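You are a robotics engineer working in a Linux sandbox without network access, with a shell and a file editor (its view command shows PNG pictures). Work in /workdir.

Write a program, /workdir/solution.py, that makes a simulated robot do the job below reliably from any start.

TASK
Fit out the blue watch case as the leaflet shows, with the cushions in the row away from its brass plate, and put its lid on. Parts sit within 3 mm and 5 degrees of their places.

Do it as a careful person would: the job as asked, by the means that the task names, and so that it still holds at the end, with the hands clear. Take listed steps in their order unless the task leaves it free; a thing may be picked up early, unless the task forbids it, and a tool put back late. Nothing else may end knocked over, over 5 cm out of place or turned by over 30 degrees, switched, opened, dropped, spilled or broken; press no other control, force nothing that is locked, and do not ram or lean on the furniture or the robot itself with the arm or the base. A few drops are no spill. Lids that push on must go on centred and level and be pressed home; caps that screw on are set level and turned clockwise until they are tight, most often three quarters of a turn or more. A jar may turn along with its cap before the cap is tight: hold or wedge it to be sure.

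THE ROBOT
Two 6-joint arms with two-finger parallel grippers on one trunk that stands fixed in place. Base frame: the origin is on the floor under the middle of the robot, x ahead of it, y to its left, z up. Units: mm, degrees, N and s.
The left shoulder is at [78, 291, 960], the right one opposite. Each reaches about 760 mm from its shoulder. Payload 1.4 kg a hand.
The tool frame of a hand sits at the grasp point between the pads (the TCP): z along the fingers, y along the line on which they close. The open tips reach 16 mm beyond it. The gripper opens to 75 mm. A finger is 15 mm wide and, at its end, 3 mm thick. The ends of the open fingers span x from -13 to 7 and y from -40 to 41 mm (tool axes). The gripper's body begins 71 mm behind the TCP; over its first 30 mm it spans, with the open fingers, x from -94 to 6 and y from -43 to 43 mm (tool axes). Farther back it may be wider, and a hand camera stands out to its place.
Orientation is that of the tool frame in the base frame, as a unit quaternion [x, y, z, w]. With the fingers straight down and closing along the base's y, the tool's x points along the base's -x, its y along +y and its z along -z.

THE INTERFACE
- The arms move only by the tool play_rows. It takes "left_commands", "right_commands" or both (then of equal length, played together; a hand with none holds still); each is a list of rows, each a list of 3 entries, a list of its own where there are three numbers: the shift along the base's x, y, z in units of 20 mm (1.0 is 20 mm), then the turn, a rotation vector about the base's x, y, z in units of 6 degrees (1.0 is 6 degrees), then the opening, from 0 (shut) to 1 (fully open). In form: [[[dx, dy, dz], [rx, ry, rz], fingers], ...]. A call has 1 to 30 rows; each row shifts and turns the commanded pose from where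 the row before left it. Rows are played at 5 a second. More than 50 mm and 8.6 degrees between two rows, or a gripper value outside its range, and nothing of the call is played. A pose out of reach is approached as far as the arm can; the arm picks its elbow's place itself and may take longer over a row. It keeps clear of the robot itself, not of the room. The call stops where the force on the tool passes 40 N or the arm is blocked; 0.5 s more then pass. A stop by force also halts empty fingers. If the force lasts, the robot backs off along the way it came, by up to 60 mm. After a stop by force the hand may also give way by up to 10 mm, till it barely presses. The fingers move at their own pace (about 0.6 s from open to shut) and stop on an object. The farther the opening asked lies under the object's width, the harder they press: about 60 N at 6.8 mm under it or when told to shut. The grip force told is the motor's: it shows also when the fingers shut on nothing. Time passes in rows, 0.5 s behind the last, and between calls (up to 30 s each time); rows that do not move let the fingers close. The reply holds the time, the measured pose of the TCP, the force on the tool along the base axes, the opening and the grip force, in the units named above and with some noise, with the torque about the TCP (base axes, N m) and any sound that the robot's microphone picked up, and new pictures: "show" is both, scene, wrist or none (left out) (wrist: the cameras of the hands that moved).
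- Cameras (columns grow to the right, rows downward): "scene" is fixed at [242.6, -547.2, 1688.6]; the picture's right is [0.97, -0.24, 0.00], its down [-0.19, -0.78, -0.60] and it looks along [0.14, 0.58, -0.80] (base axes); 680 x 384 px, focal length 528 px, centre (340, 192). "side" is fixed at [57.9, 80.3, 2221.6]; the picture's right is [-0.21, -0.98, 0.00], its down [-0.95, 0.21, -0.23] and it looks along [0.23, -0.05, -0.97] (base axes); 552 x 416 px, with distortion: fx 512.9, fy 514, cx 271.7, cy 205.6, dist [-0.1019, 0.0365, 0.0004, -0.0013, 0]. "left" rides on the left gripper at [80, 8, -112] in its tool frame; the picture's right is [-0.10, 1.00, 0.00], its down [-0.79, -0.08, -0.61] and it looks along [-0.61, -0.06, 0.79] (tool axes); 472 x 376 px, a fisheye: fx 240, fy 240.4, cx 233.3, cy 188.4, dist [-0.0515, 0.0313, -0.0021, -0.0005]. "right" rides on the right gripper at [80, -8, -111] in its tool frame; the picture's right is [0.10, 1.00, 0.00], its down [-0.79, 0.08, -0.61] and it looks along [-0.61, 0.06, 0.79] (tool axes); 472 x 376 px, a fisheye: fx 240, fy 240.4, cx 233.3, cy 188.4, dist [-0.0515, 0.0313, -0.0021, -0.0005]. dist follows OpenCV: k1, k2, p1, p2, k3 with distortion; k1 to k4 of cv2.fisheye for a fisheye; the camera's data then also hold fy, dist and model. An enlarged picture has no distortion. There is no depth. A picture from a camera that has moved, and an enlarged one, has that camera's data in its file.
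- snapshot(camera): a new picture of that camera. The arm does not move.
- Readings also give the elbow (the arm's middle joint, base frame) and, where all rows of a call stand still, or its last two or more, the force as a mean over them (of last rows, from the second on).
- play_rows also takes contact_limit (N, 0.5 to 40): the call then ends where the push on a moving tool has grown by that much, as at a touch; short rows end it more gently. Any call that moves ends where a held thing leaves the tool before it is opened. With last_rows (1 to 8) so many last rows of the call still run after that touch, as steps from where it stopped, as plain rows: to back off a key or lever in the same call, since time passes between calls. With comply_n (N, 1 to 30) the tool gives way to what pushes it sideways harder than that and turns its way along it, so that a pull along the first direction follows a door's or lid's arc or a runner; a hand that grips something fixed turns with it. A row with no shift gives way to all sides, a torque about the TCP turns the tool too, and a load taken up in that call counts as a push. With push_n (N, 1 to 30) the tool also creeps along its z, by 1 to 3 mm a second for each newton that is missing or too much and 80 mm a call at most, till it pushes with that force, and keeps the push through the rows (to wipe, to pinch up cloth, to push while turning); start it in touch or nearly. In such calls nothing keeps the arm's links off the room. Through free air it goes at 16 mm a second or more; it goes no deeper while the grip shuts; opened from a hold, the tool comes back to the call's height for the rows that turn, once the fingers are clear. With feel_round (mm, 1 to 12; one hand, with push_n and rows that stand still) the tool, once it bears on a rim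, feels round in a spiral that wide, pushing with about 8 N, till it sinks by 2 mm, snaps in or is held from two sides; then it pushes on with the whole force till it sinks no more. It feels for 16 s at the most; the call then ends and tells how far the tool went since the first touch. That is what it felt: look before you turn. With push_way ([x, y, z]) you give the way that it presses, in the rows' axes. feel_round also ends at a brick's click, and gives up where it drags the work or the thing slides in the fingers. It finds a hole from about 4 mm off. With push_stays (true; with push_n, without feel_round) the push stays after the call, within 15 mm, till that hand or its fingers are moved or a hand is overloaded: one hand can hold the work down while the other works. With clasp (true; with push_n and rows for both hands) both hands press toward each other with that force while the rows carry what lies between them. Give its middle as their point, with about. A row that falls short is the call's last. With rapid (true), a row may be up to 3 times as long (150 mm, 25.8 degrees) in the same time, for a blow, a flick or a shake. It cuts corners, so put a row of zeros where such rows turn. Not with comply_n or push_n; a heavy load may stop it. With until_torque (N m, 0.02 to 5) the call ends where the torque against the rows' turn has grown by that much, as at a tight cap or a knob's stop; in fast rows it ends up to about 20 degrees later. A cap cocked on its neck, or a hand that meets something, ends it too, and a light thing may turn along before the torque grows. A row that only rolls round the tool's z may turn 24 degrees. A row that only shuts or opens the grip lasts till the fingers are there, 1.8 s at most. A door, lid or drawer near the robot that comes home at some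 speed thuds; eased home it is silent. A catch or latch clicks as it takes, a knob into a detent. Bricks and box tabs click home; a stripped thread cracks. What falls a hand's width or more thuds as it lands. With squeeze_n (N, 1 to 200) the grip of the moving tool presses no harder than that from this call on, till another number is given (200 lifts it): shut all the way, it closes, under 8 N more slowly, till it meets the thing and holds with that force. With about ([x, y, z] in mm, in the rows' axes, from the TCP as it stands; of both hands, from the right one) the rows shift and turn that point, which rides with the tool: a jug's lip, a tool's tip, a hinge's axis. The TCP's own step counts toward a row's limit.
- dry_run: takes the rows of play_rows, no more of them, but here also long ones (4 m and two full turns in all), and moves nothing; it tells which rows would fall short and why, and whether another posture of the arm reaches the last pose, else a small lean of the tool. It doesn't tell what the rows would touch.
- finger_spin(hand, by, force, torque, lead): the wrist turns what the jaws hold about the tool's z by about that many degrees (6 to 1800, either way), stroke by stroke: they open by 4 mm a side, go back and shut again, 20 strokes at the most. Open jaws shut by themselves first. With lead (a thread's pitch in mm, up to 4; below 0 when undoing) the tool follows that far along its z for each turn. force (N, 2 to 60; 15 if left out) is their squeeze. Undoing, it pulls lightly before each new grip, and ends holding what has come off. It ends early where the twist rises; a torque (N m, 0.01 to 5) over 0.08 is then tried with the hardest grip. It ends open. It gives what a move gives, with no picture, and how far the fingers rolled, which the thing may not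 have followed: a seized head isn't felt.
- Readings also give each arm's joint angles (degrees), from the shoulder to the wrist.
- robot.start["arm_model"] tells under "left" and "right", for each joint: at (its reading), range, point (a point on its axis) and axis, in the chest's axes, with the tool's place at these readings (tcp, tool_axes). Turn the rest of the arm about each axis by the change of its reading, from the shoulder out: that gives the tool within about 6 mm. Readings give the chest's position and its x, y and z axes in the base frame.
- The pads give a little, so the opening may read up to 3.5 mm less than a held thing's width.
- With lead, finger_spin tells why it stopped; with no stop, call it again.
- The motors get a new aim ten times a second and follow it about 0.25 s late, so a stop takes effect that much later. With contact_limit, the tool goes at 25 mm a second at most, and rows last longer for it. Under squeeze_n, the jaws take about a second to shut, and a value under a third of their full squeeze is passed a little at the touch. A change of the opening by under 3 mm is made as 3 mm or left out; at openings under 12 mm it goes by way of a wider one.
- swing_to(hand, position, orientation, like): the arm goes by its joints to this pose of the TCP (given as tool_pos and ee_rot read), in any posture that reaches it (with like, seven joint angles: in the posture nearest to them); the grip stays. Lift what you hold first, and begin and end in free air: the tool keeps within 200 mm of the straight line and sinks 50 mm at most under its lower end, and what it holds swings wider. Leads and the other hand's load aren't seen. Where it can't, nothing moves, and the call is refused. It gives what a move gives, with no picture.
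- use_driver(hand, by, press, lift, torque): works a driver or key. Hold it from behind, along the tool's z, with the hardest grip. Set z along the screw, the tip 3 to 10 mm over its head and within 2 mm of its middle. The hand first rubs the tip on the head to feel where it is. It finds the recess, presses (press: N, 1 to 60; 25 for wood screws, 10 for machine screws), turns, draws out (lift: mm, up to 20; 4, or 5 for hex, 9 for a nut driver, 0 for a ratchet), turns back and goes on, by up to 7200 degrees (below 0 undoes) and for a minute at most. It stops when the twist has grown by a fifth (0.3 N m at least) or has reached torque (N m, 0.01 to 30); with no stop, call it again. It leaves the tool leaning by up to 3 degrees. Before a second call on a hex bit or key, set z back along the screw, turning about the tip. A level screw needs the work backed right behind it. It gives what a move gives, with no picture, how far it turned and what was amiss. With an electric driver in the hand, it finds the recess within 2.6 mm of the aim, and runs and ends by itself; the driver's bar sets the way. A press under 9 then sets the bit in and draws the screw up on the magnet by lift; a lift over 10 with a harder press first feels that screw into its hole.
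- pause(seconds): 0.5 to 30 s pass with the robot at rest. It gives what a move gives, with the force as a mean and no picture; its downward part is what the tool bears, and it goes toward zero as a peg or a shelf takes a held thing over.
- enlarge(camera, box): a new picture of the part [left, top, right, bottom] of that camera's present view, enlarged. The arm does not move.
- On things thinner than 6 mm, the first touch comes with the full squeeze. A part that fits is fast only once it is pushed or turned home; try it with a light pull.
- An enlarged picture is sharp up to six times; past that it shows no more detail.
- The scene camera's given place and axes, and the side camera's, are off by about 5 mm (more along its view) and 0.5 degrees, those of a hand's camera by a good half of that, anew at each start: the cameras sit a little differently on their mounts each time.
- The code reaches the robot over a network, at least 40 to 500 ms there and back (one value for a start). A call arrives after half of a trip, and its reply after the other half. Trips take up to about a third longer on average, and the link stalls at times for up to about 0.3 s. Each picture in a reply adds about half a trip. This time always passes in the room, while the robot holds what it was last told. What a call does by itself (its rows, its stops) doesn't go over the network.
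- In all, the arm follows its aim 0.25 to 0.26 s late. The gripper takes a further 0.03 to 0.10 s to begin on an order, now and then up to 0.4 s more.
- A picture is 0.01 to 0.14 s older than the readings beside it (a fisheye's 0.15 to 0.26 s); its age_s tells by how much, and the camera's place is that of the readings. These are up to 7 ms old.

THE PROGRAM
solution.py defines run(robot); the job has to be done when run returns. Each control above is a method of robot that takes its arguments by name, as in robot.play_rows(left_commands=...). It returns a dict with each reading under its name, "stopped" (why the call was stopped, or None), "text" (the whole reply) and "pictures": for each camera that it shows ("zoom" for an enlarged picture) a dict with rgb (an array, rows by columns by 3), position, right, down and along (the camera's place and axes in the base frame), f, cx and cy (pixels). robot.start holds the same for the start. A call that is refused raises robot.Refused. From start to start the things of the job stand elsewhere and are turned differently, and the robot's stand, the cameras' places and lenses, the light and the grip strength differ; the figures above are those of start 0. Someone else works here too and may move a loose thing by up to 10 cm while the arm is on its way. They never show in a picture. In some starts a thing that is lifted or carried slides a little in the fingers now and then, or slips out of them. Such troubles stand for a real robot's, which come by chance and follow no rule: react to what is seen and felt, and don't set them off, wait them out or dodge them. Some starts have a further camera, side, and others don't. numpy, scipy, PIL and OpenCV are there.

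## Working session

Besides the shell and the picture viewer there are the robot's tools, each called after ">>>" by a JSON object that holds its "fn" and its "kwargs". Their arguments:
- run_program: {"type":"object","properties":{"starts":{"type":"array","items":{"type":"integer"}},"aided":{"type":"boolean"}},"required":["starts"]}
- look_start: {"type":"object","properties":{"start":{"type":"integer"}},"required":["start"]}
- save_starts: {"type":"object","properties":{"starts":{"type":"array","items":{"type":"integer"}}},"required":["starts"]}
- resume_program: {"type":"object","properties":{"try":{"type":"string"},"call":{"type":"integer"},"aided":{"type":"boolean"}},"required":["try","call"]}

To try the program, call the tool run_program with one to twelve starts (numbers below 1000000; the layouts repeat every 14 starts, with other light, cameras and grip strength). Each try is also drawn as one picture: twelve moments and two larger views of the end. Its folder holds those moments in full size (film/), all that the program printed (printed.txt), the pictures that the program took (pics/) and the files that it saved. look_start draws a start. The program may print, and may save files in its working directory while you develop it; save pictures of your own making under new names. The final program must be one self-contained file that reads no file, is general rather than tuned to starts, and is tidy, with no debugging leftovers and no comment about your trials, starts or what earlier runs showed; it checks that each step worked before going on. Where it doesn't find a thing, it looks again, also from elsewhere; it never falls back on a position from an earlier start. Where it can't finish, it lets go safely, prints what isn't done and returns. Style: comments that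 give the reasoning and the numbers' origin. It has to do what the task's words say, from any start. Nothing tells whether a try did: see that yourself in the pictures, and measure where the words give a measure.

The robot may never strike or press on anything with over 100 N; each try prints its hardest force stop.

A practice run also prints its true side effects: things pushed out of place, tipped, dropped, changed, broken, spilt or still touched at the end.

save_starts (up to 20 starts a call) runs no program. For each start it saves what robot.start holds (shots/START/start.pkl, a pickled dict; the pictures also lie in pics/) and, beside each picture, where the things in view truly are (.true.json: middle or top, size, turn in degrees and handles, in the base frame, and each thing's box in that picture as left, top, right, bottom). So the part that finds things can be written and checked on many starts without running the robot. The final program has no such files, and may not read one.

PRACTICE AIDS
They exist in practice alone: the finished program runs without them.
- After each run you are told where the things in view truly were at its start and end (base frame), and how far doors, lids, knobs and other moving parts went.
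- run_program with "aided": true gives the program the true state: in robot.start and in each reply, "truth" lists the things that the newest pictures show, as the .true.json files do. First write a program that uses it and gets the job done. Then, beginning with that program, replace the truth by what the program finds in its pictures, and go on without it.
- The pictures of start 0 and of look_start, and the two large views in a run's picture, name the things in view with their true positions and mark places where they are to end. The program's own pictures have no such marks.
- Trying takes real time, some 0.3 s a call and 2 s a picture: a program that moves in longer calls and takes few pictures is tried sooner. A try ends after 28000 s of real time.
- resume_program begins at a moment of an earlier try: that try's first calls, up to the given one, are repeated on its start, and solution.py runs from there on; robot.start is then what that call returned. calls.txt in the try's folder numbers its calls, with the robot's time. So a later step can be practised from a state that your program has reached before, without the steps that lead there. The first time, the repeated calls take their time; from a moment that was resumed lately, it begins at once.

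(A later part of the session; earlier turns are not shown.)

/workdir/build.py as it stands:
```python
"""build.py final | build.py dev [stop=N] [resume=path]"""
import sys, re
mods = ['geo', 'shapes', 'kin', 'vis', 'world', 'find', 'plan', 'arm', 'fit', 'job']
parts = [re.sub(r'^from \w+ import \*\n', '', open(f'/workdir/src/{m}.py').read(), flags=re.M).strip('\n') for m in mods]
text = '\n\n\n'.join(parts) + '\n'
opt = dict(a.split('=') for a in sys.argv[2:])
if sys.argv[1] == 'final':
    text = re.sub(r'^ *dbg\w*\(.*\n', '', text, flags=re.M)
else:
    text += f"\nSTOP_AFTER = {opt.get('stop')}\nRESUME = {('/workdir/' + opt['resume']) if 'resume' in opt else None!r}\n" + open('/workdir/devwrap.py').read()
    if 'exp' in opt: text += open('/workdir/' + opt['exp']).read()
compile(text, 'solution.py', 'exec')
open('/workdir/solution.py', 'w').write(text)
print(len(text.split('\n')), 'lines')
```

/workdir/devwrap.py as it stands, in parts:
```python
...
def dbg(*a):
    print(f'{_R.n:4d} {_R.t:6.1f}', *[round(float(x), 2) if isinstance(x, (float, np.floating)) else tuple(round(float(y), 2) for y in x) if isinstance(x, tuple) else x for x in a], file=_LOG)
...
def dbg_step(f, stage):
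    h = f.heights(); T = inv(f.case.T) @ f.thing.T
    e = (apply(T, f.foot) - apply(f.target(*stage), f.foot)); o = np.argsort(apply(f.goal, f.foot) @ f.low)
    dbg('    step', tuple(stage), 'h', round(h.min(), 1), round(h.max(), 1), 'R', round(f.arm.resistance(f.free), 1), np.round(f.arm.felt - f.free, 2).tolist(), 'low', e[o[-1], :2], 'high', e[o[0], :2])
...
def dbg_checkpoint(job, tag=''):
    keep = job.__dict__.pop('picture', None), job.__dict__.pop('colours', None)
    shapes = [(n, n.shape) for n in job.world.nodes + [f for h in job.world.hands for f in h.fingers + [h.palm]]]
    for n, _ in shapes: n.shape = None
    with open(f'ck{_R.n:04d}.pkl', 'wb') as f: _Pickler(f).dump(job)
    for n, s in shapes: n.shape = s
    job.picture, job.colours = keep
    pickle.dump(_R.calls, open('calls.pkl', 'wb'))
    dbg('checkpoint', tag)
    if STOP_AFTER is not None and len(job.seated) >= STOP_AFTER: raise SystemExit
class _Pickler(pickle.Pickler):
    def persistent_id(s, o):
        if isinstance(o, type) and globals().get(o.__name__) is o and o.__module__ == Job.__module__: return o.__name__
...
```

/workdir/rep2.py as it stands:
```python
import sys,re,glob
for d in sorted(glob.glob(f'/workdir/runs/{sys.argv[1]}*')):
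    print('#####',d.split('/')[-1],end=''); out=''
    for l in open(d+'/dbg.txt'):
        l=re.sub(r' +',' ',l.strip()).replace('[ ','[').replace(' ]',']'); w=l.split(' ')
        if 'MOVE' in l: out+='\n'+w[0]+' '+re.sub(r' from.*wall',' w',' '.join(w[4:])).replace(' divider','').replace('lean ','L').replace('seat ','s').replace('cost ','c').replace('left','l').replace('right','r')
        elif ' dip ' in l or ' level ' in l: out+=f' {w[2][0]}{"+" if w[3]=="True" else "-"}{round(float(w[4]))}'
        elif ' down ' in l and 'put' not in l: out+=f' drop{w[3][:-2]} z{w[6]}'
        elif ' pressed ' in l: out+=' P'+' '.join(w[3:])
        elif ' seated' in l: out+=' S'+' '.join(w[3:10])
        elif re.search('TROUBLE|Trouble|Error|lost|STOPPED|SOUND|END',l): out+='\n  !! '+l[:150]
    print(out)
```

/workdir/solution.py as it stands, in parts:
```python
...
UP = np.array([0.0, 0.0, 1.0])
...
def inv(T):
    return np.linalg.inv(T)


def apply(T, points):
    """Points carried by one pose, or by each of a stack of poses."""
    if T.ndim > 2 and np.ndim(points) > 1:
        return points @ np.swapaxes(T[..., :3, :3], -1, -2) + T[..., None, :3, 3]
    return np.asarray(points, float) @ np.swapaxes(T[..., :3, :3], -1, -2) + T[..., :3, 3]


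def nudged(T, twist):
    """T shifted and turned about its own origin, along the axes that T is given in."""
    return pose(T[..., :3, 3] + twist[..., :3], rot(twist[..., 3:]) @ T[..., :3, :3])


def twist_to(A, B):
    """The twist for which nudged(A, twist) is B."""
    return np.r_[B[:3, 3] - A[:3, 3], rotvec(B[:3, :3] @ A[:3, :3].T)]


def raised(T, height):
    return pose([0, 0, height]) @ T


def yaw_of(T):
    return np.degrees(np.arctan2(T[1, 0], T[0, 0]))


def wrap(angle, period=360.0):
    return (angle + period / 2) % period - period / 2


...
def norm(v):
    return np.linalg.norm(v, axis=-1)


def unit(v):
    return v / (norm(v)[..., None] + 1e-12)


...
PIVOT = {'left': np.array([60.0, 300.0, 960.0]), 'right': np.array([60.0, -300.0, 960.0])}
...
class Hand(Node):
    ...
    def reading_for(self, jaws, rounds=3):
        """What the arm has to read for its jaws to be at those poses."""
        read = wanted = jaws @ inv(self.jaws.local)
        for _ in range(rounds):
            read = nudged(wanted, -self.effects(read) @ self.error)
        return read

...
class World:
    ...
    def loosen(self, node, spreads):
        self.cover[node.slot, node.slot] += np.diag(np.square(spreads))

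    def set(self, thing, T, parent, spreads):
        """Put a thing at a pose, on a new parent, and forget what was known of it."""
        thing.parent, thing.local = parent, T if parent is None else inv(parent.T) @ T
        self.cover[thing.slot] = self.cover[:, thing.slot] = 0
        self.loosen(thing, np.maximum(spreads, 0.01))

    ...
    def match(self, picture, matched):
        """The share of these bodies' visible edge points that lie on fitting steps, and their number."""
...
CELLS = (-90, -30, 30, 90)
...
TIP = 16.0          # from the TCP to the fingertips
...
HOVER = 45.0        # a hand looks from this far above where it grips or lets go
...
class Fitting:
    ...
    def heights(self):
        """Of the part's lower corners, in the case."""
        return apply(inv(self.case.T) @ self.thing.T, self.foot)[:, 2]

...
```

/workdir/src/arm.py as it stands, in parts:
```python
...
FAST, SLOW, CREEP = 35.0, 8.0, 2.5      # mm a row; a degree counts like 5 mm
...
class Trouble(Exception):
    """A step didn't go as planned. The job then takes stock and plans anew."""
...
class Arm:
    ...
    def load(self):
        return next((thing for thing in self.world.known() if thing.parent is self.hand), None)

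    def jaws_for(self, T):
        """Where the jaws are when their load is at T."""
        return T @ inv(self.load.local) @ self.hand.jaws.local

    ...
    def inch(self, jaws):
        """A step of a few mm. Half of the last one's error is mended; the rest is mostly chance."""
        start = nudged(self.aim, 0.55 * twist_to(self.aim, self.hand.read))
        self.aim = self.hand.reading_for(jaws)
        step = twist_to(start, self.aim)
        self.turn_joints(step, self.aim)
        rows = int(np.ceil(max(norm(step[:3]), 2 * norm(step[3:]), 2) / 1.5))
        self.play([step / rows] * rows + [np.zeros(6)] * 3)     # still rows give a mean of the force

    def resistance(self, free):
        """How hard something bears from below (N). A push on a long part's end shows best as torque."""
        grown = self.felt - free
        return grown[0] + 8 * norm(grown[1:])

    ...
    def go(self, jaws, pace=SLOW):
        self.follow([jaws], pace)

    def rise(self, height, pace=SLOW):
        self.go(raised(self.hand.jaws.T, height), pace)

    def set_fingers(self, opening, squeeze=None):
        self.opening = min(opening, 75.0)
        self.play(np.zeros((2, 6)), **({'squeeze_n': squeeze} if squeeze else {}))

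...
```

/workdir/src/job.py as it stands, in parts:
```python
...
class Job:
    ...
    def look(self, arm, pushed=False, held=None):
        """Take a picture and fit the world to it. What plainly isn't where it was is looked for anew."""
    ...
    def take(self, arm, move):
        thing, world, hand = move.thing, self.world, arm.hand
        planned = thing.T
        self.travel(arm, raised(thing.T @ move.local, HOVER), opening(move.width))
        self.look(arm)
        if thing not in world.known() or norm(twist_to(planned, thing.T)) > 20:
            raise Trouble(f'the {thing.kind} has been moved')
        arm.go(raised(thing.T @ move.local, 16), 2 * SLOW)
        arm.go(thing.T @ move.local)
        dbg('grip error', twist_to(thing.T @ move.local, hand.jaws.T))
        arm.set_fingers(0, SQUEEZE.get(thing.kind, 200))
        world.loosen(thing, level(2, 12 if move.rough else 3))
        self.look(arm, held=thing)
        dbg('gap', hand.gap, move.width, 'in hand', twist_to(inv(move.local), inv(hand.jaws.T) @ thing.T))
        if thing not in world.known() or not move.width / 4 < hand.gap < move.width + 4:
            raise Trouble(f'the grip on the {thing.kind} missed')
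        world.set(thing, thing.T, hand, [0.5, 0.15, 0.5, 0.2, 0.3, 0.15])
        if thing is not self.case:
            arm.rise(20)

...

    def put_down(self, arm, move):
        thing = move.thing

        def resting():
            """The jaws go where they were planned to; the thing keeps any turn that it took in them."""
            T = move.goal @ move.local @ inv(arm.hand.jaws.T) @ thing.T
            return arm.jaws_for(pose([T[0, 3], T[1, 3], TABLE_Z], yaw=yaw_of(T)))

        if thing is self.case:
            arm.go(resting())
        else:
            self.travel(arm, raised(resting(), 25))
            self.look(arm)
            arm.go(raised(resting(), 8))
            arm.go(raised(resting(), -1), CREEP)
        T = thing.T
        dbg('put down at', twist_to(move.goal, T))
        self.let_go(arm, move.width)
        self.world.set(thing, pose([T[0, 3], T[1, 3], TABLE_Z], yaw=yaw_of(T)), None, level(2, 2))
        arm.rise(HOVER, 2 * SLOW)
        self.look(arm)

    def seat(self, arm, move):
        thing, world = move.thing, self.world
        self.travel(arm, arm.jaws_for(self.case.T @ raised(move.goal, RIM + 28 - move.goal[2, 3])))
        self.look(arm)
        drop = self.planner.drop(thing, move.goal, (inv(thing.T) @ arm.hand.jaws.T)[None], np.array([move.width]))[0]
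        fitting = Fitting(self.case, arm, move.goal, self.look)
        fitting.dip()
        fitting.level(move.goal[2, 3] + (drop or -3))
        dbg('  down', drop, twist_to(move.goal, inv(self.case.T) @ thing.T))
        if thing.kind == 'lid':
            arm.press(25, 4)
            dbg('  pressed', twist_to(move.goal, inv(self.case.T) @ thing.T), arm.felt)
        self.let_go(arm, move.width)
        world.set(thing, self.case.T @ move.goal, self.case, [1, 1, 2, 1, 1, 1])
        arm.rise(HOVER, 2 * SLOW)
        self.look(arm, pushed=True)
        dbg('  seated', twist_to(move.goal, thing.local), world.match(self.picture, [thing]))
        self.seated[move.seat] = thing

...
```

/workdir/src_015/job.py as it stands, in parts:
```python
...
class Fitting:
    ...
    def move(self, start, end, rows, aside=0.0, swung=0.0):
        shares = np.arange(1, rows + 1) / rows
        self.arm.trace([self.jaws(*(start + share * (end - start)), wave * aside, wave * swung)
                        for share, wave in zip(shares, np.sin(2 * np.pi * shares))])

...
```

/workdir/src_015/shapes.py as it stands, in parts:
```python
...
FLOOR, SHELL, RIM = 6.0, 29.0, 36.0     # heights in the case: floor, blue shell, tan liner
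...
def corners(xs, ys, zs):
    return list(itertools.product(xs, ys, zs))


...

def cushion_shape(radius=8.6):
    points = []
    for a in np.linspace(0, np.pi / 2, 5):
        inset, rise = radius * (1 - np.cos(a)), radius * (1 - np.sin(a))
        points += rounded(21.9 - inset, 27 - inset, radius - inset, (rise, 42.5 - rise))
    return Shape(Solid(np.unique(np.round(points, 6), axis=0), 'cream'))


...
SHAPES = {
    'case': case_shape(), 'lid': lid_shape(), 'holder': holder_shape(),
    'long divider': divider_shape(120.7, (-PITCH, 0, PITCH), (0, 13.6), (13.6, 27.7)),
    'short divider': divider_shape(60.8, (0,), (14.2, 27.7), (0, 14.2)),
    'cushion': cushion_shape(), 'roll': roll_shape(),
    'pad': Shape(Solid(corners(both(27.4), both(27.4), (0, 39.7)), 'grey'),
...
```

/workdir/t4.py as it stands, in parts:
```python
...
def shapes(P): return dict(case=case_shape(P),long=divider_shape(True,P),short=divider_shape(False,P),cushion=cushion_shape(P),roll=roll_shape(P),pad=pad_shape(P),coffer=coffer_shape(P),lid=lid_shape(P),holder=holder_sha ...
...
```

View /workdir/v/m1.png

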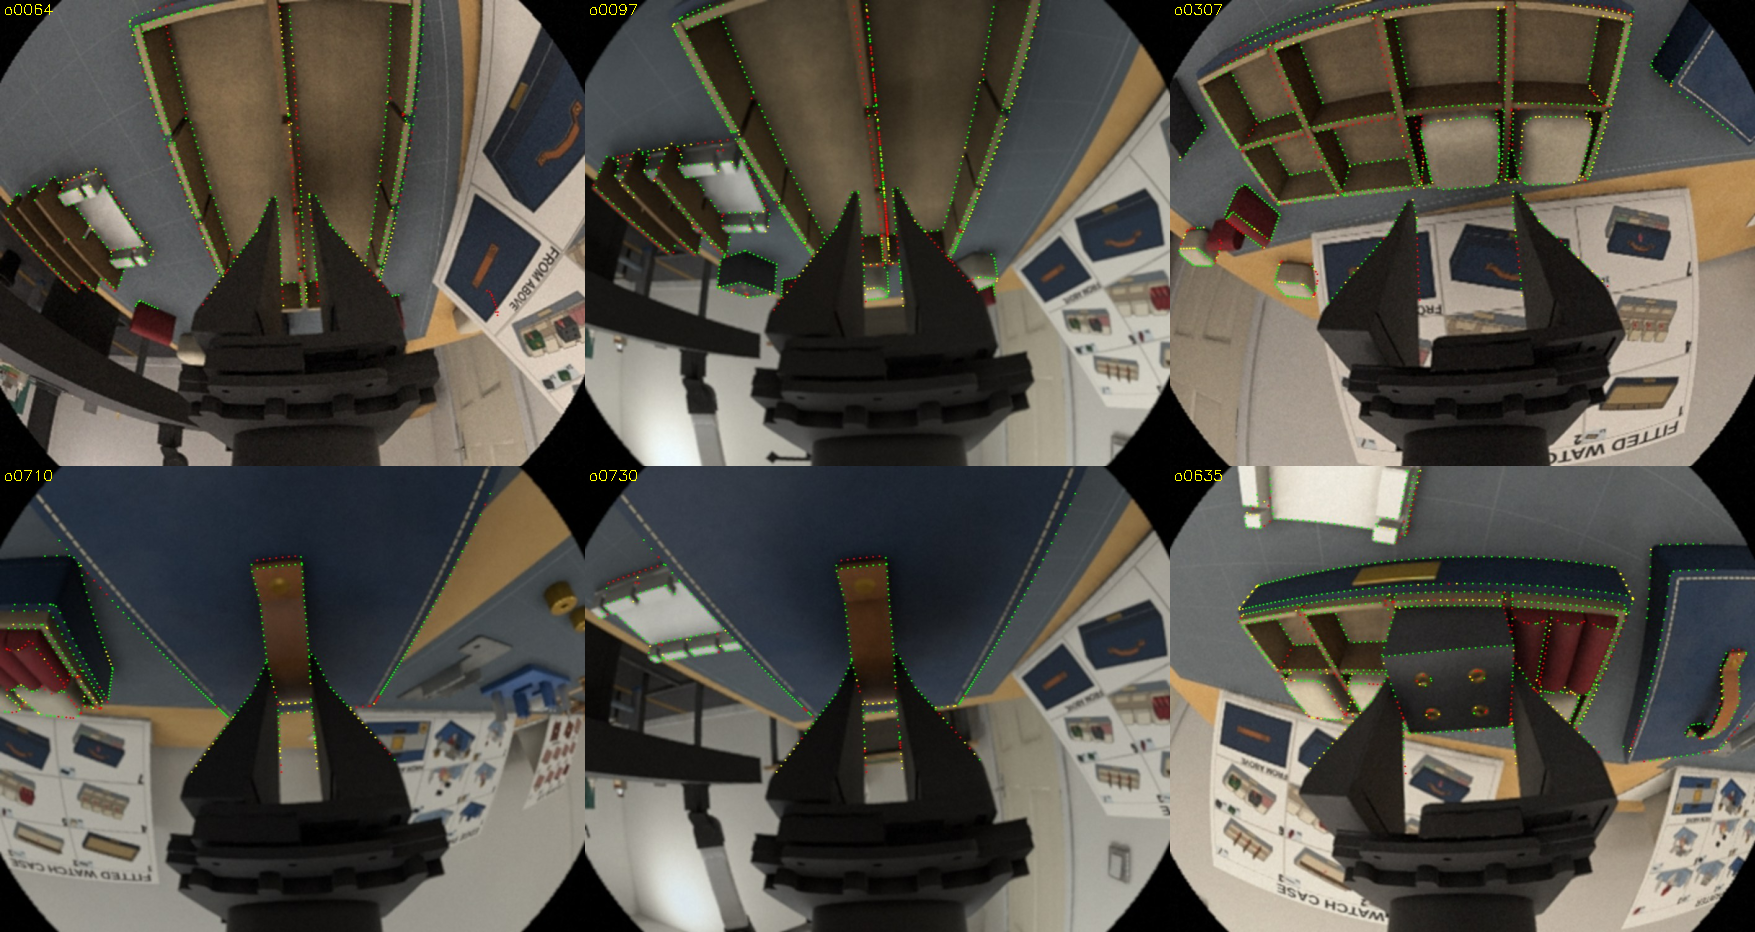

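```bash
cd /workdir && python3 - <<'E'
import pickle,glob,collections
cnt=collections.Counter()
for d in glob.glob('/workdir/runs/017*'):
    for c in pickle.load(open(d+'/calls.pkl','rb')):
        for l in c[3]['text'].split('\n'):
            if not l.startswith(('left_','right_','t:','chest')) and 'joints allow' not in l: cnt[l[:160]]+=1
for k,v in cnt.most_common(20): print(v,k)
C=pickle.load(open('/workdir/runs/017_start9/calls.pkl','rb'))
for c in C[-4:]:
    r=c[3]; print(c[0],{k:r.get('left_'+k) for k in ('tool_pos','ft_force','mean force','torque','joint angles','finger_gap')})
print(list(r))
E
cat > src/fit.py <<'E'
from arm import *
# ------------------------------------------------------------------------------------------------
# Fitting a held part into its seat
# ------------------------------------------------------------------------------------------------

TOUCH = 2.3         # N; five times the noise, and less than it takes to pivot the long divider in the jaws
MISSES = (0, 1.3, -1.3, 2.5, -2.5)      # mm; where to aim after each miss of a slot, which catches within 1.5


class Fitting:
    """A part has half a millimetre of play, and the arm strays by as much. So the part comes down
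    tilted and a little off to one side, till its low corner is between the walls. It slides over
    till that corner bears on them, and only then comes level. Each step is short and ends by feeling
    for resistance; a part that has landed on a rim is lifted and aimed anew.

    A stage is the low corner's height, how far the part has slid toward it, and the share of the tilt.
    """

    def __init__(self, case, arm, goal, look):
        self.case, self.arm, self.thing, self.goal, self.look = case, arm, arm.load, goal, look
        kind = self.thing.kind
        seen = np.sign((inv(case.T) @ arm.hand.T)[:2, 0])       # the camera's side
        near = np.sign(apply(inv(case.T), PIVOT[arm.side]) - goal[:3, 3])[:2]   # tilting this way spares the reach
        # The low side; how much lower it is along x and y; the low corner's depth; the slide's start and end.
        low, dip, self.depth, self.before, self.after = {
            'long divider': ((seen[0], 0), 18, 23, -1, 3),
            'short divider': ((0, seen[1]), 16, 23, -1, 3),
            'cushion': ((0, 0), 0, 25, 0, 0),
            'roll': ((np.sign(goal[0, 3] - CELLS[0]), near[1]), (0, 9), 27.5, -3, 2.5),
            'pad': (near, 9, 27.5, -3, 2.5),
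            'coffer': (near, 9, 27.5, -3, 2.5),
            'lid': (near, (9, 7), 30, 3.5, -4)}[kind]
        self.low, self.slotted = np.r_[low, 0], 'divider' in kind
        self.across = np.cross(UP, self.low)
        self.foot = np.array(corners(*zip(self.thing.shape.low[:2], self.thing.shape.high[:2]), (0,)))
        size = np.ptp(apply(goal, self.foot), axis=0)[:2]
        self.tilt = np.degrees(np.cross(UP, np.r_[np.multiply(low, dip) / size, 0]))
        self.corner, self.length = np.r_[low * size / 2, 0], size.max()
        self.aside = self.swung = 0.0       # mm across the part: all of it, and its high end alone
        self.next_aside, self.next_swung = itertools.cycle(MISSES), itertools.cycle(MISSES)
        self.free = arm.felt

    def target(self, height, slid, tilted):
        turn = UP * self.swung / self.length
        shift = self.low * slid + self.across * self.aside - np.cross(turn, self.corner)
        T = nudged(self.goal, np.r_[shift, self.tilt * tilted + np.degrees(turn)])
        return raised(T, height - apply(T, self.foot)[:, 2].min())

    def jaws(self, *stage):
        return self.arm.jaws_for(self.case.T @ self.target(*stage))

    def in_case(self, points):
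        return apply(inv(self.case.T) @ self.thing.T, points)

    def pass_through(self, start, end, limit=TOUCH):
        """Step from one stage to another. False as soon as something is in the way."""
        way = norm(apply(self.target(*end), self.foot) - apply(self.target(*start), self.foot)).max()
        for stage in np.linspace(start, end, int(np.ceil(way / 3.2)) + 1)[1:]:
            self.arm.inch(self.jaws(*stage))
            dbg_step(self, stage)
            if self.arm.resistance(self.free) > limit:
                return False
        return True

    def dip(self):
        """Bring the low corner between the walls. If that fails, change the aim for the next try."""
        hover = (RIM + 14, self.before, 1)
        self.arm.go(self.jaws(*hover))
        self.look(self.arm)
        self.free = self.arm.felt
        passed = self.pass_through(hover, (self.depth, self.before, 1))
        on_rim = self.in_case(self.foot)[:, 2].min() > (RIM + SHELL) / 2
        dbg('  dip', passed, self.in_case(self.foot)[:, 2].min(), self.aside, self.before)
        if passed or not (on_rim or self.slotted):
            return True
        if self.slotted and on_rim:
            self.aside = next(self.next_aside)
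        else:
            self.before += 0.8 * np.sign(self.before)
        return False

    def level(self):
        """Slide the low corner home and bring the others down beside it, or else change the aim."""
        home = (self.depth, self.after, 1)
        self.pass_through((self.depth, self.before, 1), home, np.inf)
        self.look(self.arm, pushed=True)
        if self.slotted:    # the low end is in its slot, so any offset that it seems to have is the picture's
            self.aside = self.in_case(self.goal[:3, :3].T @ self.corner)[:2] @ self.across[:2] - self.goal[:3, 3] @ self.across
        self.arm.inch(self.jaws(*home))
        # The lid lands on the shell. The others are in once their high corner is well below its top.
        inside = max(SHELL - 4, self.goal[2, 3] + 3.5)
        self.last = (inside - 8 if self.slotted else inside - 4, self.after, 0.35 * self.slotted)
        passed = self.pass_through(home, self.last, 2 * TOUCH if self.thing.kind == 'lid' else TOUCH)
        highest = self.in_case(self.foot)[:, 2].max()
        dbg('  level', passed, highest, self.aside, self.swung, self.after)
        if passed or highest < inside:
            return True
        if self.slotted and highest > (RIM + SHELL) / 2:
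            self.swung = next(self.next_swung)
        else:
            self.after += np.sign(self.after)
        return False

    def enter(self, bottom):
        """Bring the part down to that height, or to where it stands firm."""
        for _ in range(8):
            if self.dip() and self.level():
                self.pass_through(self.last, (min(bottom, self.last[0]), self.after / 3, 0), 2 * TOUCH)
                return
            self.arm.rise(RIM + 12 - self.in_case(self.foot)[:, 2].min())
        raise Trouble(f'the {self.thing.kind} would not go in')
E
python3 - <<'E'
p='/workdir/src/arm.py'; s=open(p).read()
s=s.replace('''        """A step of a few mm. Half of the last one's error is mended; the rest is mostly chance."""
        start = nudged(self.aim, 0.55 * twist_to(self.aim, self.hand.read))
        self.aim = self.hand.reading_for(jaws)
        step = twist_to(start, self.aim)
''','''        """A step of a few mm. Half of the last one's error is mended; the rest is mostly chance."""
        start = nudged(self.aim, 0.55 * twist_to(self.aim, self.hand.read))
        step = twist_to(start, self.hand.reading_for(jaws))
        step[2] = min(step[2], 0)       # a step up would overshoot, and lift the part out again
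        self.aim = nudged(start, step)
''')
open(p,'w').write(s)
p='/workdir/src/shapes.py'; s=open(p).read()
s=s.replace('''def cushion_shape(radius=8.6):
''','''def cushion_shape(scale=1.0, radius=8.6):
''').replace('''np.unique(np.round(points, 6), axis=0), 'cream')''','''np.unique(np.round(points, 6), axis=0) * scale, 'cream')''')
open(p,'w').write(s)
p='/workdir/src/job.py'; s=open(p).read()
a=s.index("        world.loosen(thing, level(2, 12 if move.rough"); b=s.index("    def put_down(")
s=s[:a]+'''        if not move.width / 4 < hand.gap < move.width + 4:
            raise Trouble(f'the grip on the {thing.kind} missed')
        if thing.shape.high[0] < 40:
            self.square(thing, hand)
        world.loosen(thing, level(1, 8 if move.rough else 2))
        self.look(arm, held=thing)
        dbg('gap', hand.gap, move.width, 'in hand', twist_to(inv(move.local), inv(hand.jaws.T) @ thing.T))
        world.set(thing, thing.T, hand, [0.5, 0.15, 0.5, 0.2, 0.3, 0.15])
        if thing is not self.case:
            arm.rise(20)

    @staticmethod
    def square(thing, hand):
        """The jaws draw a small thing to their middle and turn it square. A cushion they also squash."""
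        jaws = hand.jaws.T
        across = unit(jaws[:3, 1] * [1, 1, 0])
        turn = wrap(np.degrees(np.arctan2(across[1], across[0])) - yaw_of(thing.T), 90)
        shift = across * (across @ (apply(jaws, [0, 0, TIP]) - thing.T[:3, 3]))
        thing.local = inv(thing.parent.T if thing.parent else np.eye(4)) @ nudged(thing.T, np.r_[shift, 0, 0, turn])
        if thing.kind == 'cushion':
            squashed = abs(across @ thing.T[:3, :3]) > 0.7
            thing.shape = cushion_shape(np.where(squashed, (hand.gap + 0.5) / (2 * thing.shape.high), 1))

    def let_go(self, arm, width):
        if arm.load:
            arm.load.shape = SHAPES[arm.load.kind]
        arm.set_fingers(max(width + 6, 16))

'''+s[b:]
a=s.index("        fitting = Fitting("); b=s.index("        self.seated[move.seat] = thing")
s=s[:a]+'''        Fitting(self.case, arm, move.goal, self.look).enter(move.goal[2, 3] + (drop or -4))
        dbg('  down', drop, twist_to(move.goal, inv(self.case.T) @ thing.T))
        self.let_go(arm, move.width)
        spreads = np.abs(np.kron(np.eye(2), move.goal[:3, :3]) @ ([0.5, 0.3, 2, 0.5, 1, 0.1] if 'divider' in thing.kind else [1, 1, 2, 1, 1, 1]))
        world.set(thing, self.case.T @ move.goal, self.case, spreads)
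        arm.rise(2 * HOVER if thing.kind == 'lid' else HOVER, 2 * SLOW)
        self.look(arm, pushed=True)
        dbg('  seated', twist_to(move.goal, thing.local), world.match(self.picture, [thing]))
'''+s[b:]
open(p,'w').write(s)
p='/workdir/devwrap.py'; s=open(p).read()
s=s.replace("h = f.heights();","h = f.in_case(f.foot)[:, 2];")
s=s.replace("    dbg('checkpoint', tag)\n","    dbg('checkpoint', tag)\n    if len(job.seated) or 0 in SKIP:\n        for k in SKIP: job.seated[k] = None\n")
open(p,'w').write(s)
p='/workdir/build.py'; s=open(p).read()
s=s.replace('''f"\\nSTOP_AFTER''','''f"\\nSKIP = [{opt.get('skip', '')}]\\nSTOP_AFTER''')
open(p,'w').write(s)
E
python3 build.py dev skip=5,6,7,8,9,10; grep -n "SKIP" solution.py
```

```text
458 taken
1 stops so far: 1, the hardest at 40 N
1 stopped in row 1 (left hand): the force on the tool passed its limit at 40 N (the readings are from after the stop); the commanded pose is now the measured one
739 {'tool_pos': [520.8, 71.4, 819.3], 'ft_force': [-2.3, 1.9, -1.2], 'mean force': [-1.63, 1.28, -0.89], 'torque': [0.11, 0.04, 0.05], 'joint angles': [20.7, 56.0, 0.0, 59.5, 55.0, 58.6, -72.7], 'finger_gap': 15.7}
740 {'tool_pos': [520.7, 71.5, 819.1], 'ft_force': [-1.0, 1.7, 0.3], 'mean force': [-0.2, 0.92, 1.0], 'torque': [0.09, -0.03, 0.02], 'joint angles': [20.7, 55.9, 0.0, 59.9, 54.7, 58.6, -72.7], 'finger_gap': 15.7}
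741 {'tool_pos': [536.1, 55.6, 813.6], 'ft_force': [-5.4, 5.7, 18.3], 'mean force': [-3.31, 5.07, 15.16], 'torque': [0.01, 0.11, -0.08], 'joint angles': [20.2, 55.8, 0.0, 63.5, 45.0, 53.5, -71.6], 'finger_gap': 16.0}
742 {'tool_pos': [535.4, 55.3, 812.9], 'ft_force': [-0.2, 0.7, 0.0], 'mean force': [-5.22, 6.75, 20.26], 'torque': [-0.06, -0.03, 0.02], 'joint angles': [19.9, 56.5, 0.0, 62.5, 46.0, 52.3, -71.7], 'finger_gap': 21.8}
['stopped', 'text', 't', 'left_tool_pos', 'left_ee_rot', 'left_ft_force', 'left_mean force', 'left_torque', 'left_finger_gap', 'left_gripper_force', 'left_joint angles', 'left_elbow', 'right_tool_pos', 'right_ee_rot', 'right_ft_force', 'right_mean force', 'right_torque', 'right_finger_gap', 'right_gripper_force', 'right_joint angles', 'right_elbow', "left joints allow a turn about the tool's z of", 'chest position', 'chest axes', 'stops so far', 'stopped in row 1 (left hand)']
1626 lines
1545:SKIP = [5,6,7,8,9,10]
1601:    if len(job.seated) or 0 in SKIP:
1602:        for k in SKIP: job.seated[k] = None
```

>>> {"fn": "run_program", "kwargs": {"starts": [1,3,6,11]}}

```text
start 1: the program ran to its end; ended at 708 s after 341 calls; force stops 0; side effects: case short0 is still touched; case shell is still touched; picture: runs/018_start1/film.png
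truly, at the start (base frame, mm): watch case middle [555.0, 133.0, 758.0], turned -96.0 degrees; long divider middle [406.0, 95.0, 762.0], turned -91.0 degrees; short divider middle [374.0, 95.0, 762.0], turned -91.0 degrees; short divider middle [343.0, 96.0, 762.0], turned -91.0 degrees; short divider middle [311.0, 96.0, 762.0], turned -91.0 degrees; watch cushion middle [348.0, -244.0, 761.0], turned 7.0 degrees; watch cushion middle [531.0, -88.0, 761.0], turned -9.0 degrees; watch cushion middle [523.0, -169.0, 761.0], turned 166.0 degrees; watch cushion middle [724.0, -149.0, 761.0], turned -91.0 degrees; ring roll middle [665.0, -83.0, 760.0], turned -83.0 degrees; ring roll middle [411.0, -256.0, 760.0], turned 12.0 degrees; ring roll middle [410.0, -141.0, 760.0], turned -6.0 degrees; cufflink pad middle [602.0, -174.0, 760.0], turned 0.0 degrees; stud coffer middle [351.0, -103.0, 761.0], turned -103.0 degrees; case lid middle [535.0, 413.0, 767.0], turned 86.0 degrees; divider holder middle [358.0, 95.0, 749.0], turned -91.0 degrees
truly, at the end (base frame, mm): watch case middle [487.0, 156.0, 773.0], turned -99.0 degrees; long divider middle [488.0, 155.0, 775.0], turned -99.0 degrees; short divider middle [497.0, 213.0, 787.0], turned -9.0 degrees; short divider middle [478.0, 96.0, 768.0], turned -9.0 degrees; short divider middle [488.0, 155.0, 775.0], turned -9.0 degrees; watch cushion middle [532.0, 237.0, 793.0], turned -100.0 degrees; watch cushion middle [531.0, -88.0, 761.0], turned -9.0 degrees; watch cushion middle [523.0, -169.0, 761.0], turned 166.0 degrees; watch cushion middle [724.0, -149.0, 761.0], turned -91.0 degrees; ring roll middle [665.0, -83.0, 760.0], turned -83.0 degrees; ring roll middle [411.0, -256.0, 760.0], turned 12.0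 degrees; ring roll middle [410.0, -141.0, 760.0], turned -6.0 degrees; cufflink pad middle [602.0, -174.0, 760.0], turned 0.0 degrees; stud coffer middle [351.0, -103.0, 761.0], turned -103.0 degrees; case lid middle [535.0, 413.0, 767.0], turned 86.0 degrees; watch case leaflet middle [760.0, 211.0, 873.0], turned -87.0 degrees
 File "solution.py", line 374, in __init__
    parts = [edge_points(picture, body) for body in matched]
             ~~~~~~~~~~~^^^^^^^^^^^^^^^
  File "solution.py", line 353, in edge_points
    edges, T = body.shape.edges, body.T
                                 ^^^^^^
  File "solution.py", line 471, in T
    return self.local if self.parent is None else self.parent.T @ self.local
                                                  ~~~~~~~~~~~~~~^~~~~~~~~~~~
ValueError: matmul: Input operand 0 does not have enough dimensions (has 0, gufunc core with signature (n?,k),(k,m?)->(n?,m?) requires 1)

start 3: the program ran to its end; ended at 340 s after 211 calls; force stops 0; side effects: case short0 is still touched; picture: runs/018_start3/film.png
truly, at the start (base frame, mm): watch case middle [564.0, 156.0, 758.0], turned -101.0 degrees; long divider middle [417.0, 134.0, 762.0], turned -97.0 degrees; short divider middle [385.0, 137.0, 762.0], turned -97.0 degrees; short divider middle [353.0, 141.0, 762.0], turned -97.0 degrees; short divider middle [322.0, 145.0, 762.0], turned -97.0 degrees; watch cushion middle [681.0, -65.0, 761.0], turned -58.0 degrees; watch cushion middle [361.0, -175.0, 761.0], turned 18.0 degrees; watch cushion middle [449.0, -136.0, 761.0], turned 130.0 degrees; watch cushion middle [705.0, -177.0, 761.0], turned -159.0 degrees; ring roll middle [579.0, -209.0, 760.0], turned -114.0 degrees; ring roll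 middle [577.0, -36.0, 760.0], turned -129.0 degrees; ring roll middle [604.0, -140.0, 760.0], turned 112.0 degrees; cufflink pad middle [345.0, 275.0, 760.0], turned -30.0 degrees; stud coffer middle [403.0, -50.0, 761.0], turned 72.0 degrees; case lid middle [470.0, 421.0, 767.0], turned -8.0 degrees; divider holder middle [369.0, 139.0, 749.0], turned -97.0 degrees
truly, at the end (base frame, mm): watch case middle [514.0, 189.0, 758.0], turned -95.0 degrees; long divider middle [514.0, 188.0, 760.0], turned -96.0 degrees; short divider middle [526.0, 247.0, 790.0], turned -5.0 degrees; short divider middle [354.0, 141.0, 762.0], turned -97.0 degrees; short divider middle [322.0, 145.0, 762.0], turned -97.0 degrees; watch cushion middle [681.0, -65.0, 761.0], turned -58.0 degrees; watch cushion middle [361.0, -175.0, 761.0], turned 18.0 degrees; watch cushion middle [449.0, -136.0, 761.0], turned 130.0 degrees; watch cushion middle [705.0, -177.0, 761.0], turned -159.0 degrees; ring roll middle [579.0, -209.0, 760.0], turned -114.0 degrees; ring roll middle [577.0, -36.0, 760.0], turned -129.0 degrees; ring roll middle [604.0, -140.0, 760.0], turned 112.0 degrees; cufflink pad middle [345.0, 275.0, 760.0], turned -30.0 degrees; stud coffer middle [403.0, -50.0, 761.0], turned 72.0 degrees; case lid middle [470.0, 421.0, 767.0], turned -8.0 degrees; watch case leaflet middle [767.0, 218.0, 873.0], turned -90.0 degrees
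Traceback (most recent call last):
  File "solution.py", line 1619, in run
    job.run()
    ~~~~~~~^^
  File "solution.py", line 1539, in run
    self.seat(arm, move)
    ~~~~~~~~~^^^^^^^^^^^
  File "solution.py", line 1491, in seat
    Fitting(self.case, arm, move.goal, self.look).enter(move.goal[2, 3] + (drop or -4))
    ~~~~~~~~~~~~~~~~~~~~~~~~~~~~~~~~~~~~~~~~~~~~~~~~~~~^^^^^^^^^^^^^^^^^^^^^^^^^^^^^^^^
  File "solution.py", line 1318, in enter
    raise Trouble(f'the {self.thing.kind} would not go in')
<run_path>.Trouble: the short divider would not go in

start 6: the program ran to its end; ended at 527 s after 311 calls; force stops 0; side effects: case short0 is still touched; case shell is still touched; picture: runs/018_start6/film.png
truly, at the start (base frame, mm): watch case middle [547.0, 129.0, 758.0], turned -84.0 degrees; long divider middle [436.0, 110.0, 762.0], turned -90.0 degrees; short divider middle [404.0, 110.0, 762.0], turned -90.0 degrees; short divider middle [372.0, 110.0, 762.0], turned -90.0 degrees; short divider middle [340.0, 110.0, 762.0], turned -90.0 degrees; watch cushion middle [610.0, -63.0, 761.0], turned 179.0 degrees; watch cushion middle [519.0, -119.0, 761.0], turned -51.0 degrees; watch cushion middle [629.0, -135.0, 761.0], turned 71.0 degrees; watch cushion middle [607.0, -227.0, 761.0], turned -78.0 degrees; ring roll middle [401.0, -19.0, 760.0], turned -5.0 degrees; ring roll middle [455.0, -226.0, 760.0], turned -94.0 degrees; ring roll middle [344.0, -165.0, 760.0], turned -100.0 degrees; cufflink pad middle [338.0, -240.0, 760.0], turned 177.0 degrees; stud coffer middle [428.0, -108.0, 761.0], turned 5.0 degrees; case lid middle [461.0, 379.0, 767.0], turned -13.0 degrees; thumb nut middle [400.0, 575.0, 747.0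], turned -90.0 degrees
truly, at the end (base frame, mm): watch case middle [534.0, 135.0, 774.0], turned -83.0 degrees; long divider middle [535.0, 134.0, 776.0], turned -83.0 degrees; short divider middle [528.0, 193.0, 789.0], turned 6.0 degrees; short divider middle [535.0, 134.0, 776.0], turned 7.0 degrees; short divider middle [542.0, 75.0, 768.0], turned 7.0 degrees; watch cushion middle [610.0, -63.0, 761.0], turned 179.0 degrees; watch cushion middle [555.0, 225.0, 794.0], turned -84.0 degrees; watch cushion middle [629.0, -135.0, 761.0], turned 71.0 degrees; watch cushion middle [607.0, -227.0, 761.0], turned -78.0 degrees; ring roll middle [401.0, -19.0, 760.0], turned -5.0 degrees; ring roll middle [455.0, -226.0, 760.0], turned -94.0 degrees; ring roll middle [344.0, -165.0, 760.0], turned -100.0 degrees; cufflink pad middle [338.0, -240.0, 760.0], turned 177.0 degrees; stud coffer middle [428.0, -108.0, 761.0], turned 5.0 degrees; case lid middle [461.0, 379.0, 767.0], turned -13.0 degrees; divider holder middle [389.0, 110.0, 749.0], turned -90.0 degrees
 File "solution.py", line 374, in __init__
    parts = [edge_points(picture, body) for body in matched]
             ~~~~~~~~~~~^^^^^^^^^^^^^^^
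  File "solution.py", line 353, in edge_points
    edges, T = body.shape.edges, body.T
                                 ^^^^^^
  File "solution.py", line 471, in T
    return self.local if self.parent is None else self.parent.T @ self.local
                                                  ~~~~~~~~~~~~~~^~~~~~~~~~~~
ValueError: matmul: Input operand 0 does not have enough dimensions (has 0, gufunc core with signature (n?,k),(k,m?)->(n?,m?) requires 1)

start 11: the program ran to its end; ended at 469 s after 263 calls; force stops 0; side effects: case short0 is still touched; picture: runs/018_start11/film.png
truly, at the start (base frame, mm): watch case middle [669.0, -6.0, 758.0], turned -124.0 degrees; long divider middle [591.0, 122.0, 762.0], turned -131.0 degrees; short divider middle [567.0, 143.0, 762.0], turned -131.0 degrees; short divider middle [543.0, 164.0, 762.0], turned -131.0 degrees; short divider middle [518.0, 185.0, 762.0], turned -131.0 degrees; watch cushion middle [582.0, -173.0, 761.0], turned -128.0 degrees; watch cushion middle [675.0, -351.0, 761.0], turned -26.0 degrees; watch cushion middle [482.0, -156.0, 761.0], turned -98.0 degrees; watch cushion middle [476.0, -343.0, 761.0], turned 124.0 degrees; ring roll middle [349.0, 34.0, 760.0], turned -157.0 degrees; ring roll middle [335.0, -161.0, 760.0], turned 156.0 degrees; ring roll middle [407.0, -84.0, 760.0], turned -72.0 degrees; cufflink pad middle [426.0, 65.0, 760.0], turned -96.0 degrees; stud coffer middle [299.0, -95.0, 761.0], turned 135.0 degrees; case lid middle [792.0, 222.0, 767.0], turned -41.0 degrees
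truly, at the end (base frame, mm): watch case middle [551.0, 37.0, 758.0], turned -107.0 degrees; long divider middle [552.0, 36.0, 760.0], turned -107.0 degrees; short divider middle [578.0, 97.0, 797.0], turned 162.0 degrees; short divider middle [450.0, 194.0, 762.0], turned -115.0 degrees; short divider middle [421.0, 207.0, 762.0], turned -115.0 degrees; watch cushion middle [582.0, -173.0, 761.0], turned -128.0 degrees; watch cushion middle [675.0, -351.0, 761.0], turned -26.0 degrees; watch cushion middle [482.0, -156.0, 761.0], turned -98.0 degrees; watch cushion middle [476.0, -343.0, 761.0], turned 124.0 degrees; ring roll middle [349.0, 34.0, 760.0], turned -157.0 degrees; ring roll middle [335.0, -161.0, 760.0], turned 156.0 degrees; ring roll middle [407.0, -84.0, 760.0], turned -72.0 degrees; cufflink pad middle [426.0, 65.0, 760.0], turned -96.0 degrees; stud coffer middle [299.0, -95.0, 761.0], turned 135.0 degrees; case lid middle [792.0, 222.0, 767.0], turned -41.0 degrees; divider holder middle [464.0, 188.0, 749.0], turned -115.0 degrees
Traceback (most recent call last):
  File "solution.py", line 1619, in run
    job.run()
    ~~~~~~~^^
  File "solution.py", line 1539, in run
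    self.seat(arm, move)
    ~~~~~~~~~^^^^^^^^^^^
  File "solution.py", line 1491, in seat
    Fitting(self.case, arm, move.goal, self.look).enter(move.goal[2, 3] + (drop or -4))
    ~~~~~~~~~~~~~~~~~~~~~~~~~~~~~~~~~~~~~~~~~~~~~~~~~~~^^^^^^^^^^^^^^^^^^^^^^^^^^^^^^^^
  File "solution.py", line 1318, in enter
    raise Trouble(f'the {self.thing.kind} would not go in')
<run_path>.Trouble: the short divider would not go in
```

```bash
cd /workdir; python3 rep2.py 018
```

```text
##### 018_start1
  !! 6 14.7 lost case [633.2 192. 740.]
  !! 10 26.2 lost cushion [322.8 122.4 740.]
  !! 16 37.4 lost coffer [360.3 -107.3 740.]
29 case l L10 sNone c-15.78 w 99
43 long l L10 s0 c0.05 w 139 d-34 d-35 d+21 l+23 drop0 z-0.5 S[-0.1 0.2 -0.2 -0. -0.4 0.] (0.43,
113 short l L28 s1 c0.53 w 375 d+24 l+22 drop0 z0.3 S[-0.1 0. 0.1 0.1 0.3 -0.1] (0.8,
159 short l L28 s2 c0.62 w 516 d-34 d+22 l+23 drop0 z-0.2 S[-0.1 -0.1 0.2 -0.3 0.2 0.] (0.81,
215 short l L28 s3 c0.53 w 683 d+25 l-36 d+22 l+24 drop0 z-0.3 S[0. -0.1 -0.2 -0.1 0.2 0.] (0.82,
282 cushion r L10 sNone c2.65 w 917
302 cushion l L20 s4 c0.13 w 987 d+24 l+22 drop0 z-0.6
  !! 341 706.8 lost case [500.5 148.8 740.7] Sthing.local), world.match(self.picture, [thing]))
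  !! ValueError: matmul: Input operand 0 does not have enough dimensions (has 0, gufunc core with signature (n?,k),(k,m?)->(n?,m?) requires 1)
  !! 341 706.8 END wall 1119
##### 018_start11
  !! 11 25.6 lost coffer [297.2 -99.4 740.]
34 case r L28 sNone c-42.88 w 99
50 long r L35 s0 c2.17 w 137 d+22 l+27 drop0 z-0.1 S[0. 0.1 0.2 0.2 0.3 -0.1] (0.97,
96 short l L42 s1 c5.39 w 258 d+27 l-41 d+25 l-39 d+26
  !! 166 289.1 lost cushion [580.4 -171.3 740.3] l-39 d+26 l-42 d+26 l-40 d+27
  !! 228 400.9 lost holder [548.2 157.7 739.5] l-44 d+28 l-43 d-29
  !! raise Trouble(f'the {self.thing.kind} would not go in')
  !! <run_path>.Trouble: the short divider would not go in
  !! 263 469.1 END wall 774
##### 018_start3
  !! 16 28.1 lost coffer [394.9 -46.4 740.1]
27 case l L10 sNone c-10.75 w 77
42 long l L10 s0 c0.05 w 113 d+22 l+23 drop0 z0.2 S[-0.1 0.3 -0.7 0. -0.5 0.] (0.45,
89 short l L20 s1 c0.3 w 232 d+25
  !! 117 179.6 lost cushion [696. -176.9 739.8] l-36 d+26 l-35 d-25 d-38 d-39 d-28 d-29 d-28
  !! raise Trouble(f'the {self.thing.kind} would not go in')
  !! <run_path>.Trouble: the short divider would not go in
  !! 211 340.4 END wall 574
##### 018_start6
  !! 17 32.1 lost coffer [432.5 -114.8 740.]
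  !! 20 37.1 lost pad [341.4 -244.2 740.]
41 long l L20 s0 c0.17 w 115 d+24 l-32 d+24 l+25 drop0 z-0.9 S[-0.1 0.3 -0.7 -0.4 -0.4 -0.1] (0.37,
112 short l L20 s1 c0.41 w 301 d+24 l+23 drop0 z-0.5 S[-0.2 -0. -0.1 0.3 0.5 -0.1] (0.6,
159 short l L28 s2 c0.53 w 423 d+23 l+24 drop0 z-0.8 S[-0. -0.1 0.1 0.3 0.3 -0.] (0.72,
205 short l L35 s3 c1.09 w 557 d+22 l+24 drop0 z-0.9 S[-0.1 0. 0.7 -0. 0.4 0.] (0.72,
251 cushion r L20 sNone c2.64 w 668
  !! 260 440.7 lost cushion [522.4 -120.4 739.7]
  !! 260 440.7 lost cushion [522.5 -120.2 739.2]
270 cushion l L20 s4 c0.13 w 723 d+26 l+20 drop0 z-1.7
  !! 311 526.8 lost case [541.6 126.6 740.] Sthing.local), world.match(self.picture, [thing]))
  !! ValueError: matmul: Input operand 0 does not have enough dimensions (has 0, gufunc core with signature (n?,k),(k,m?)->(n?,m?) requires 1)
  !! 311 526.8 END wall 834
```

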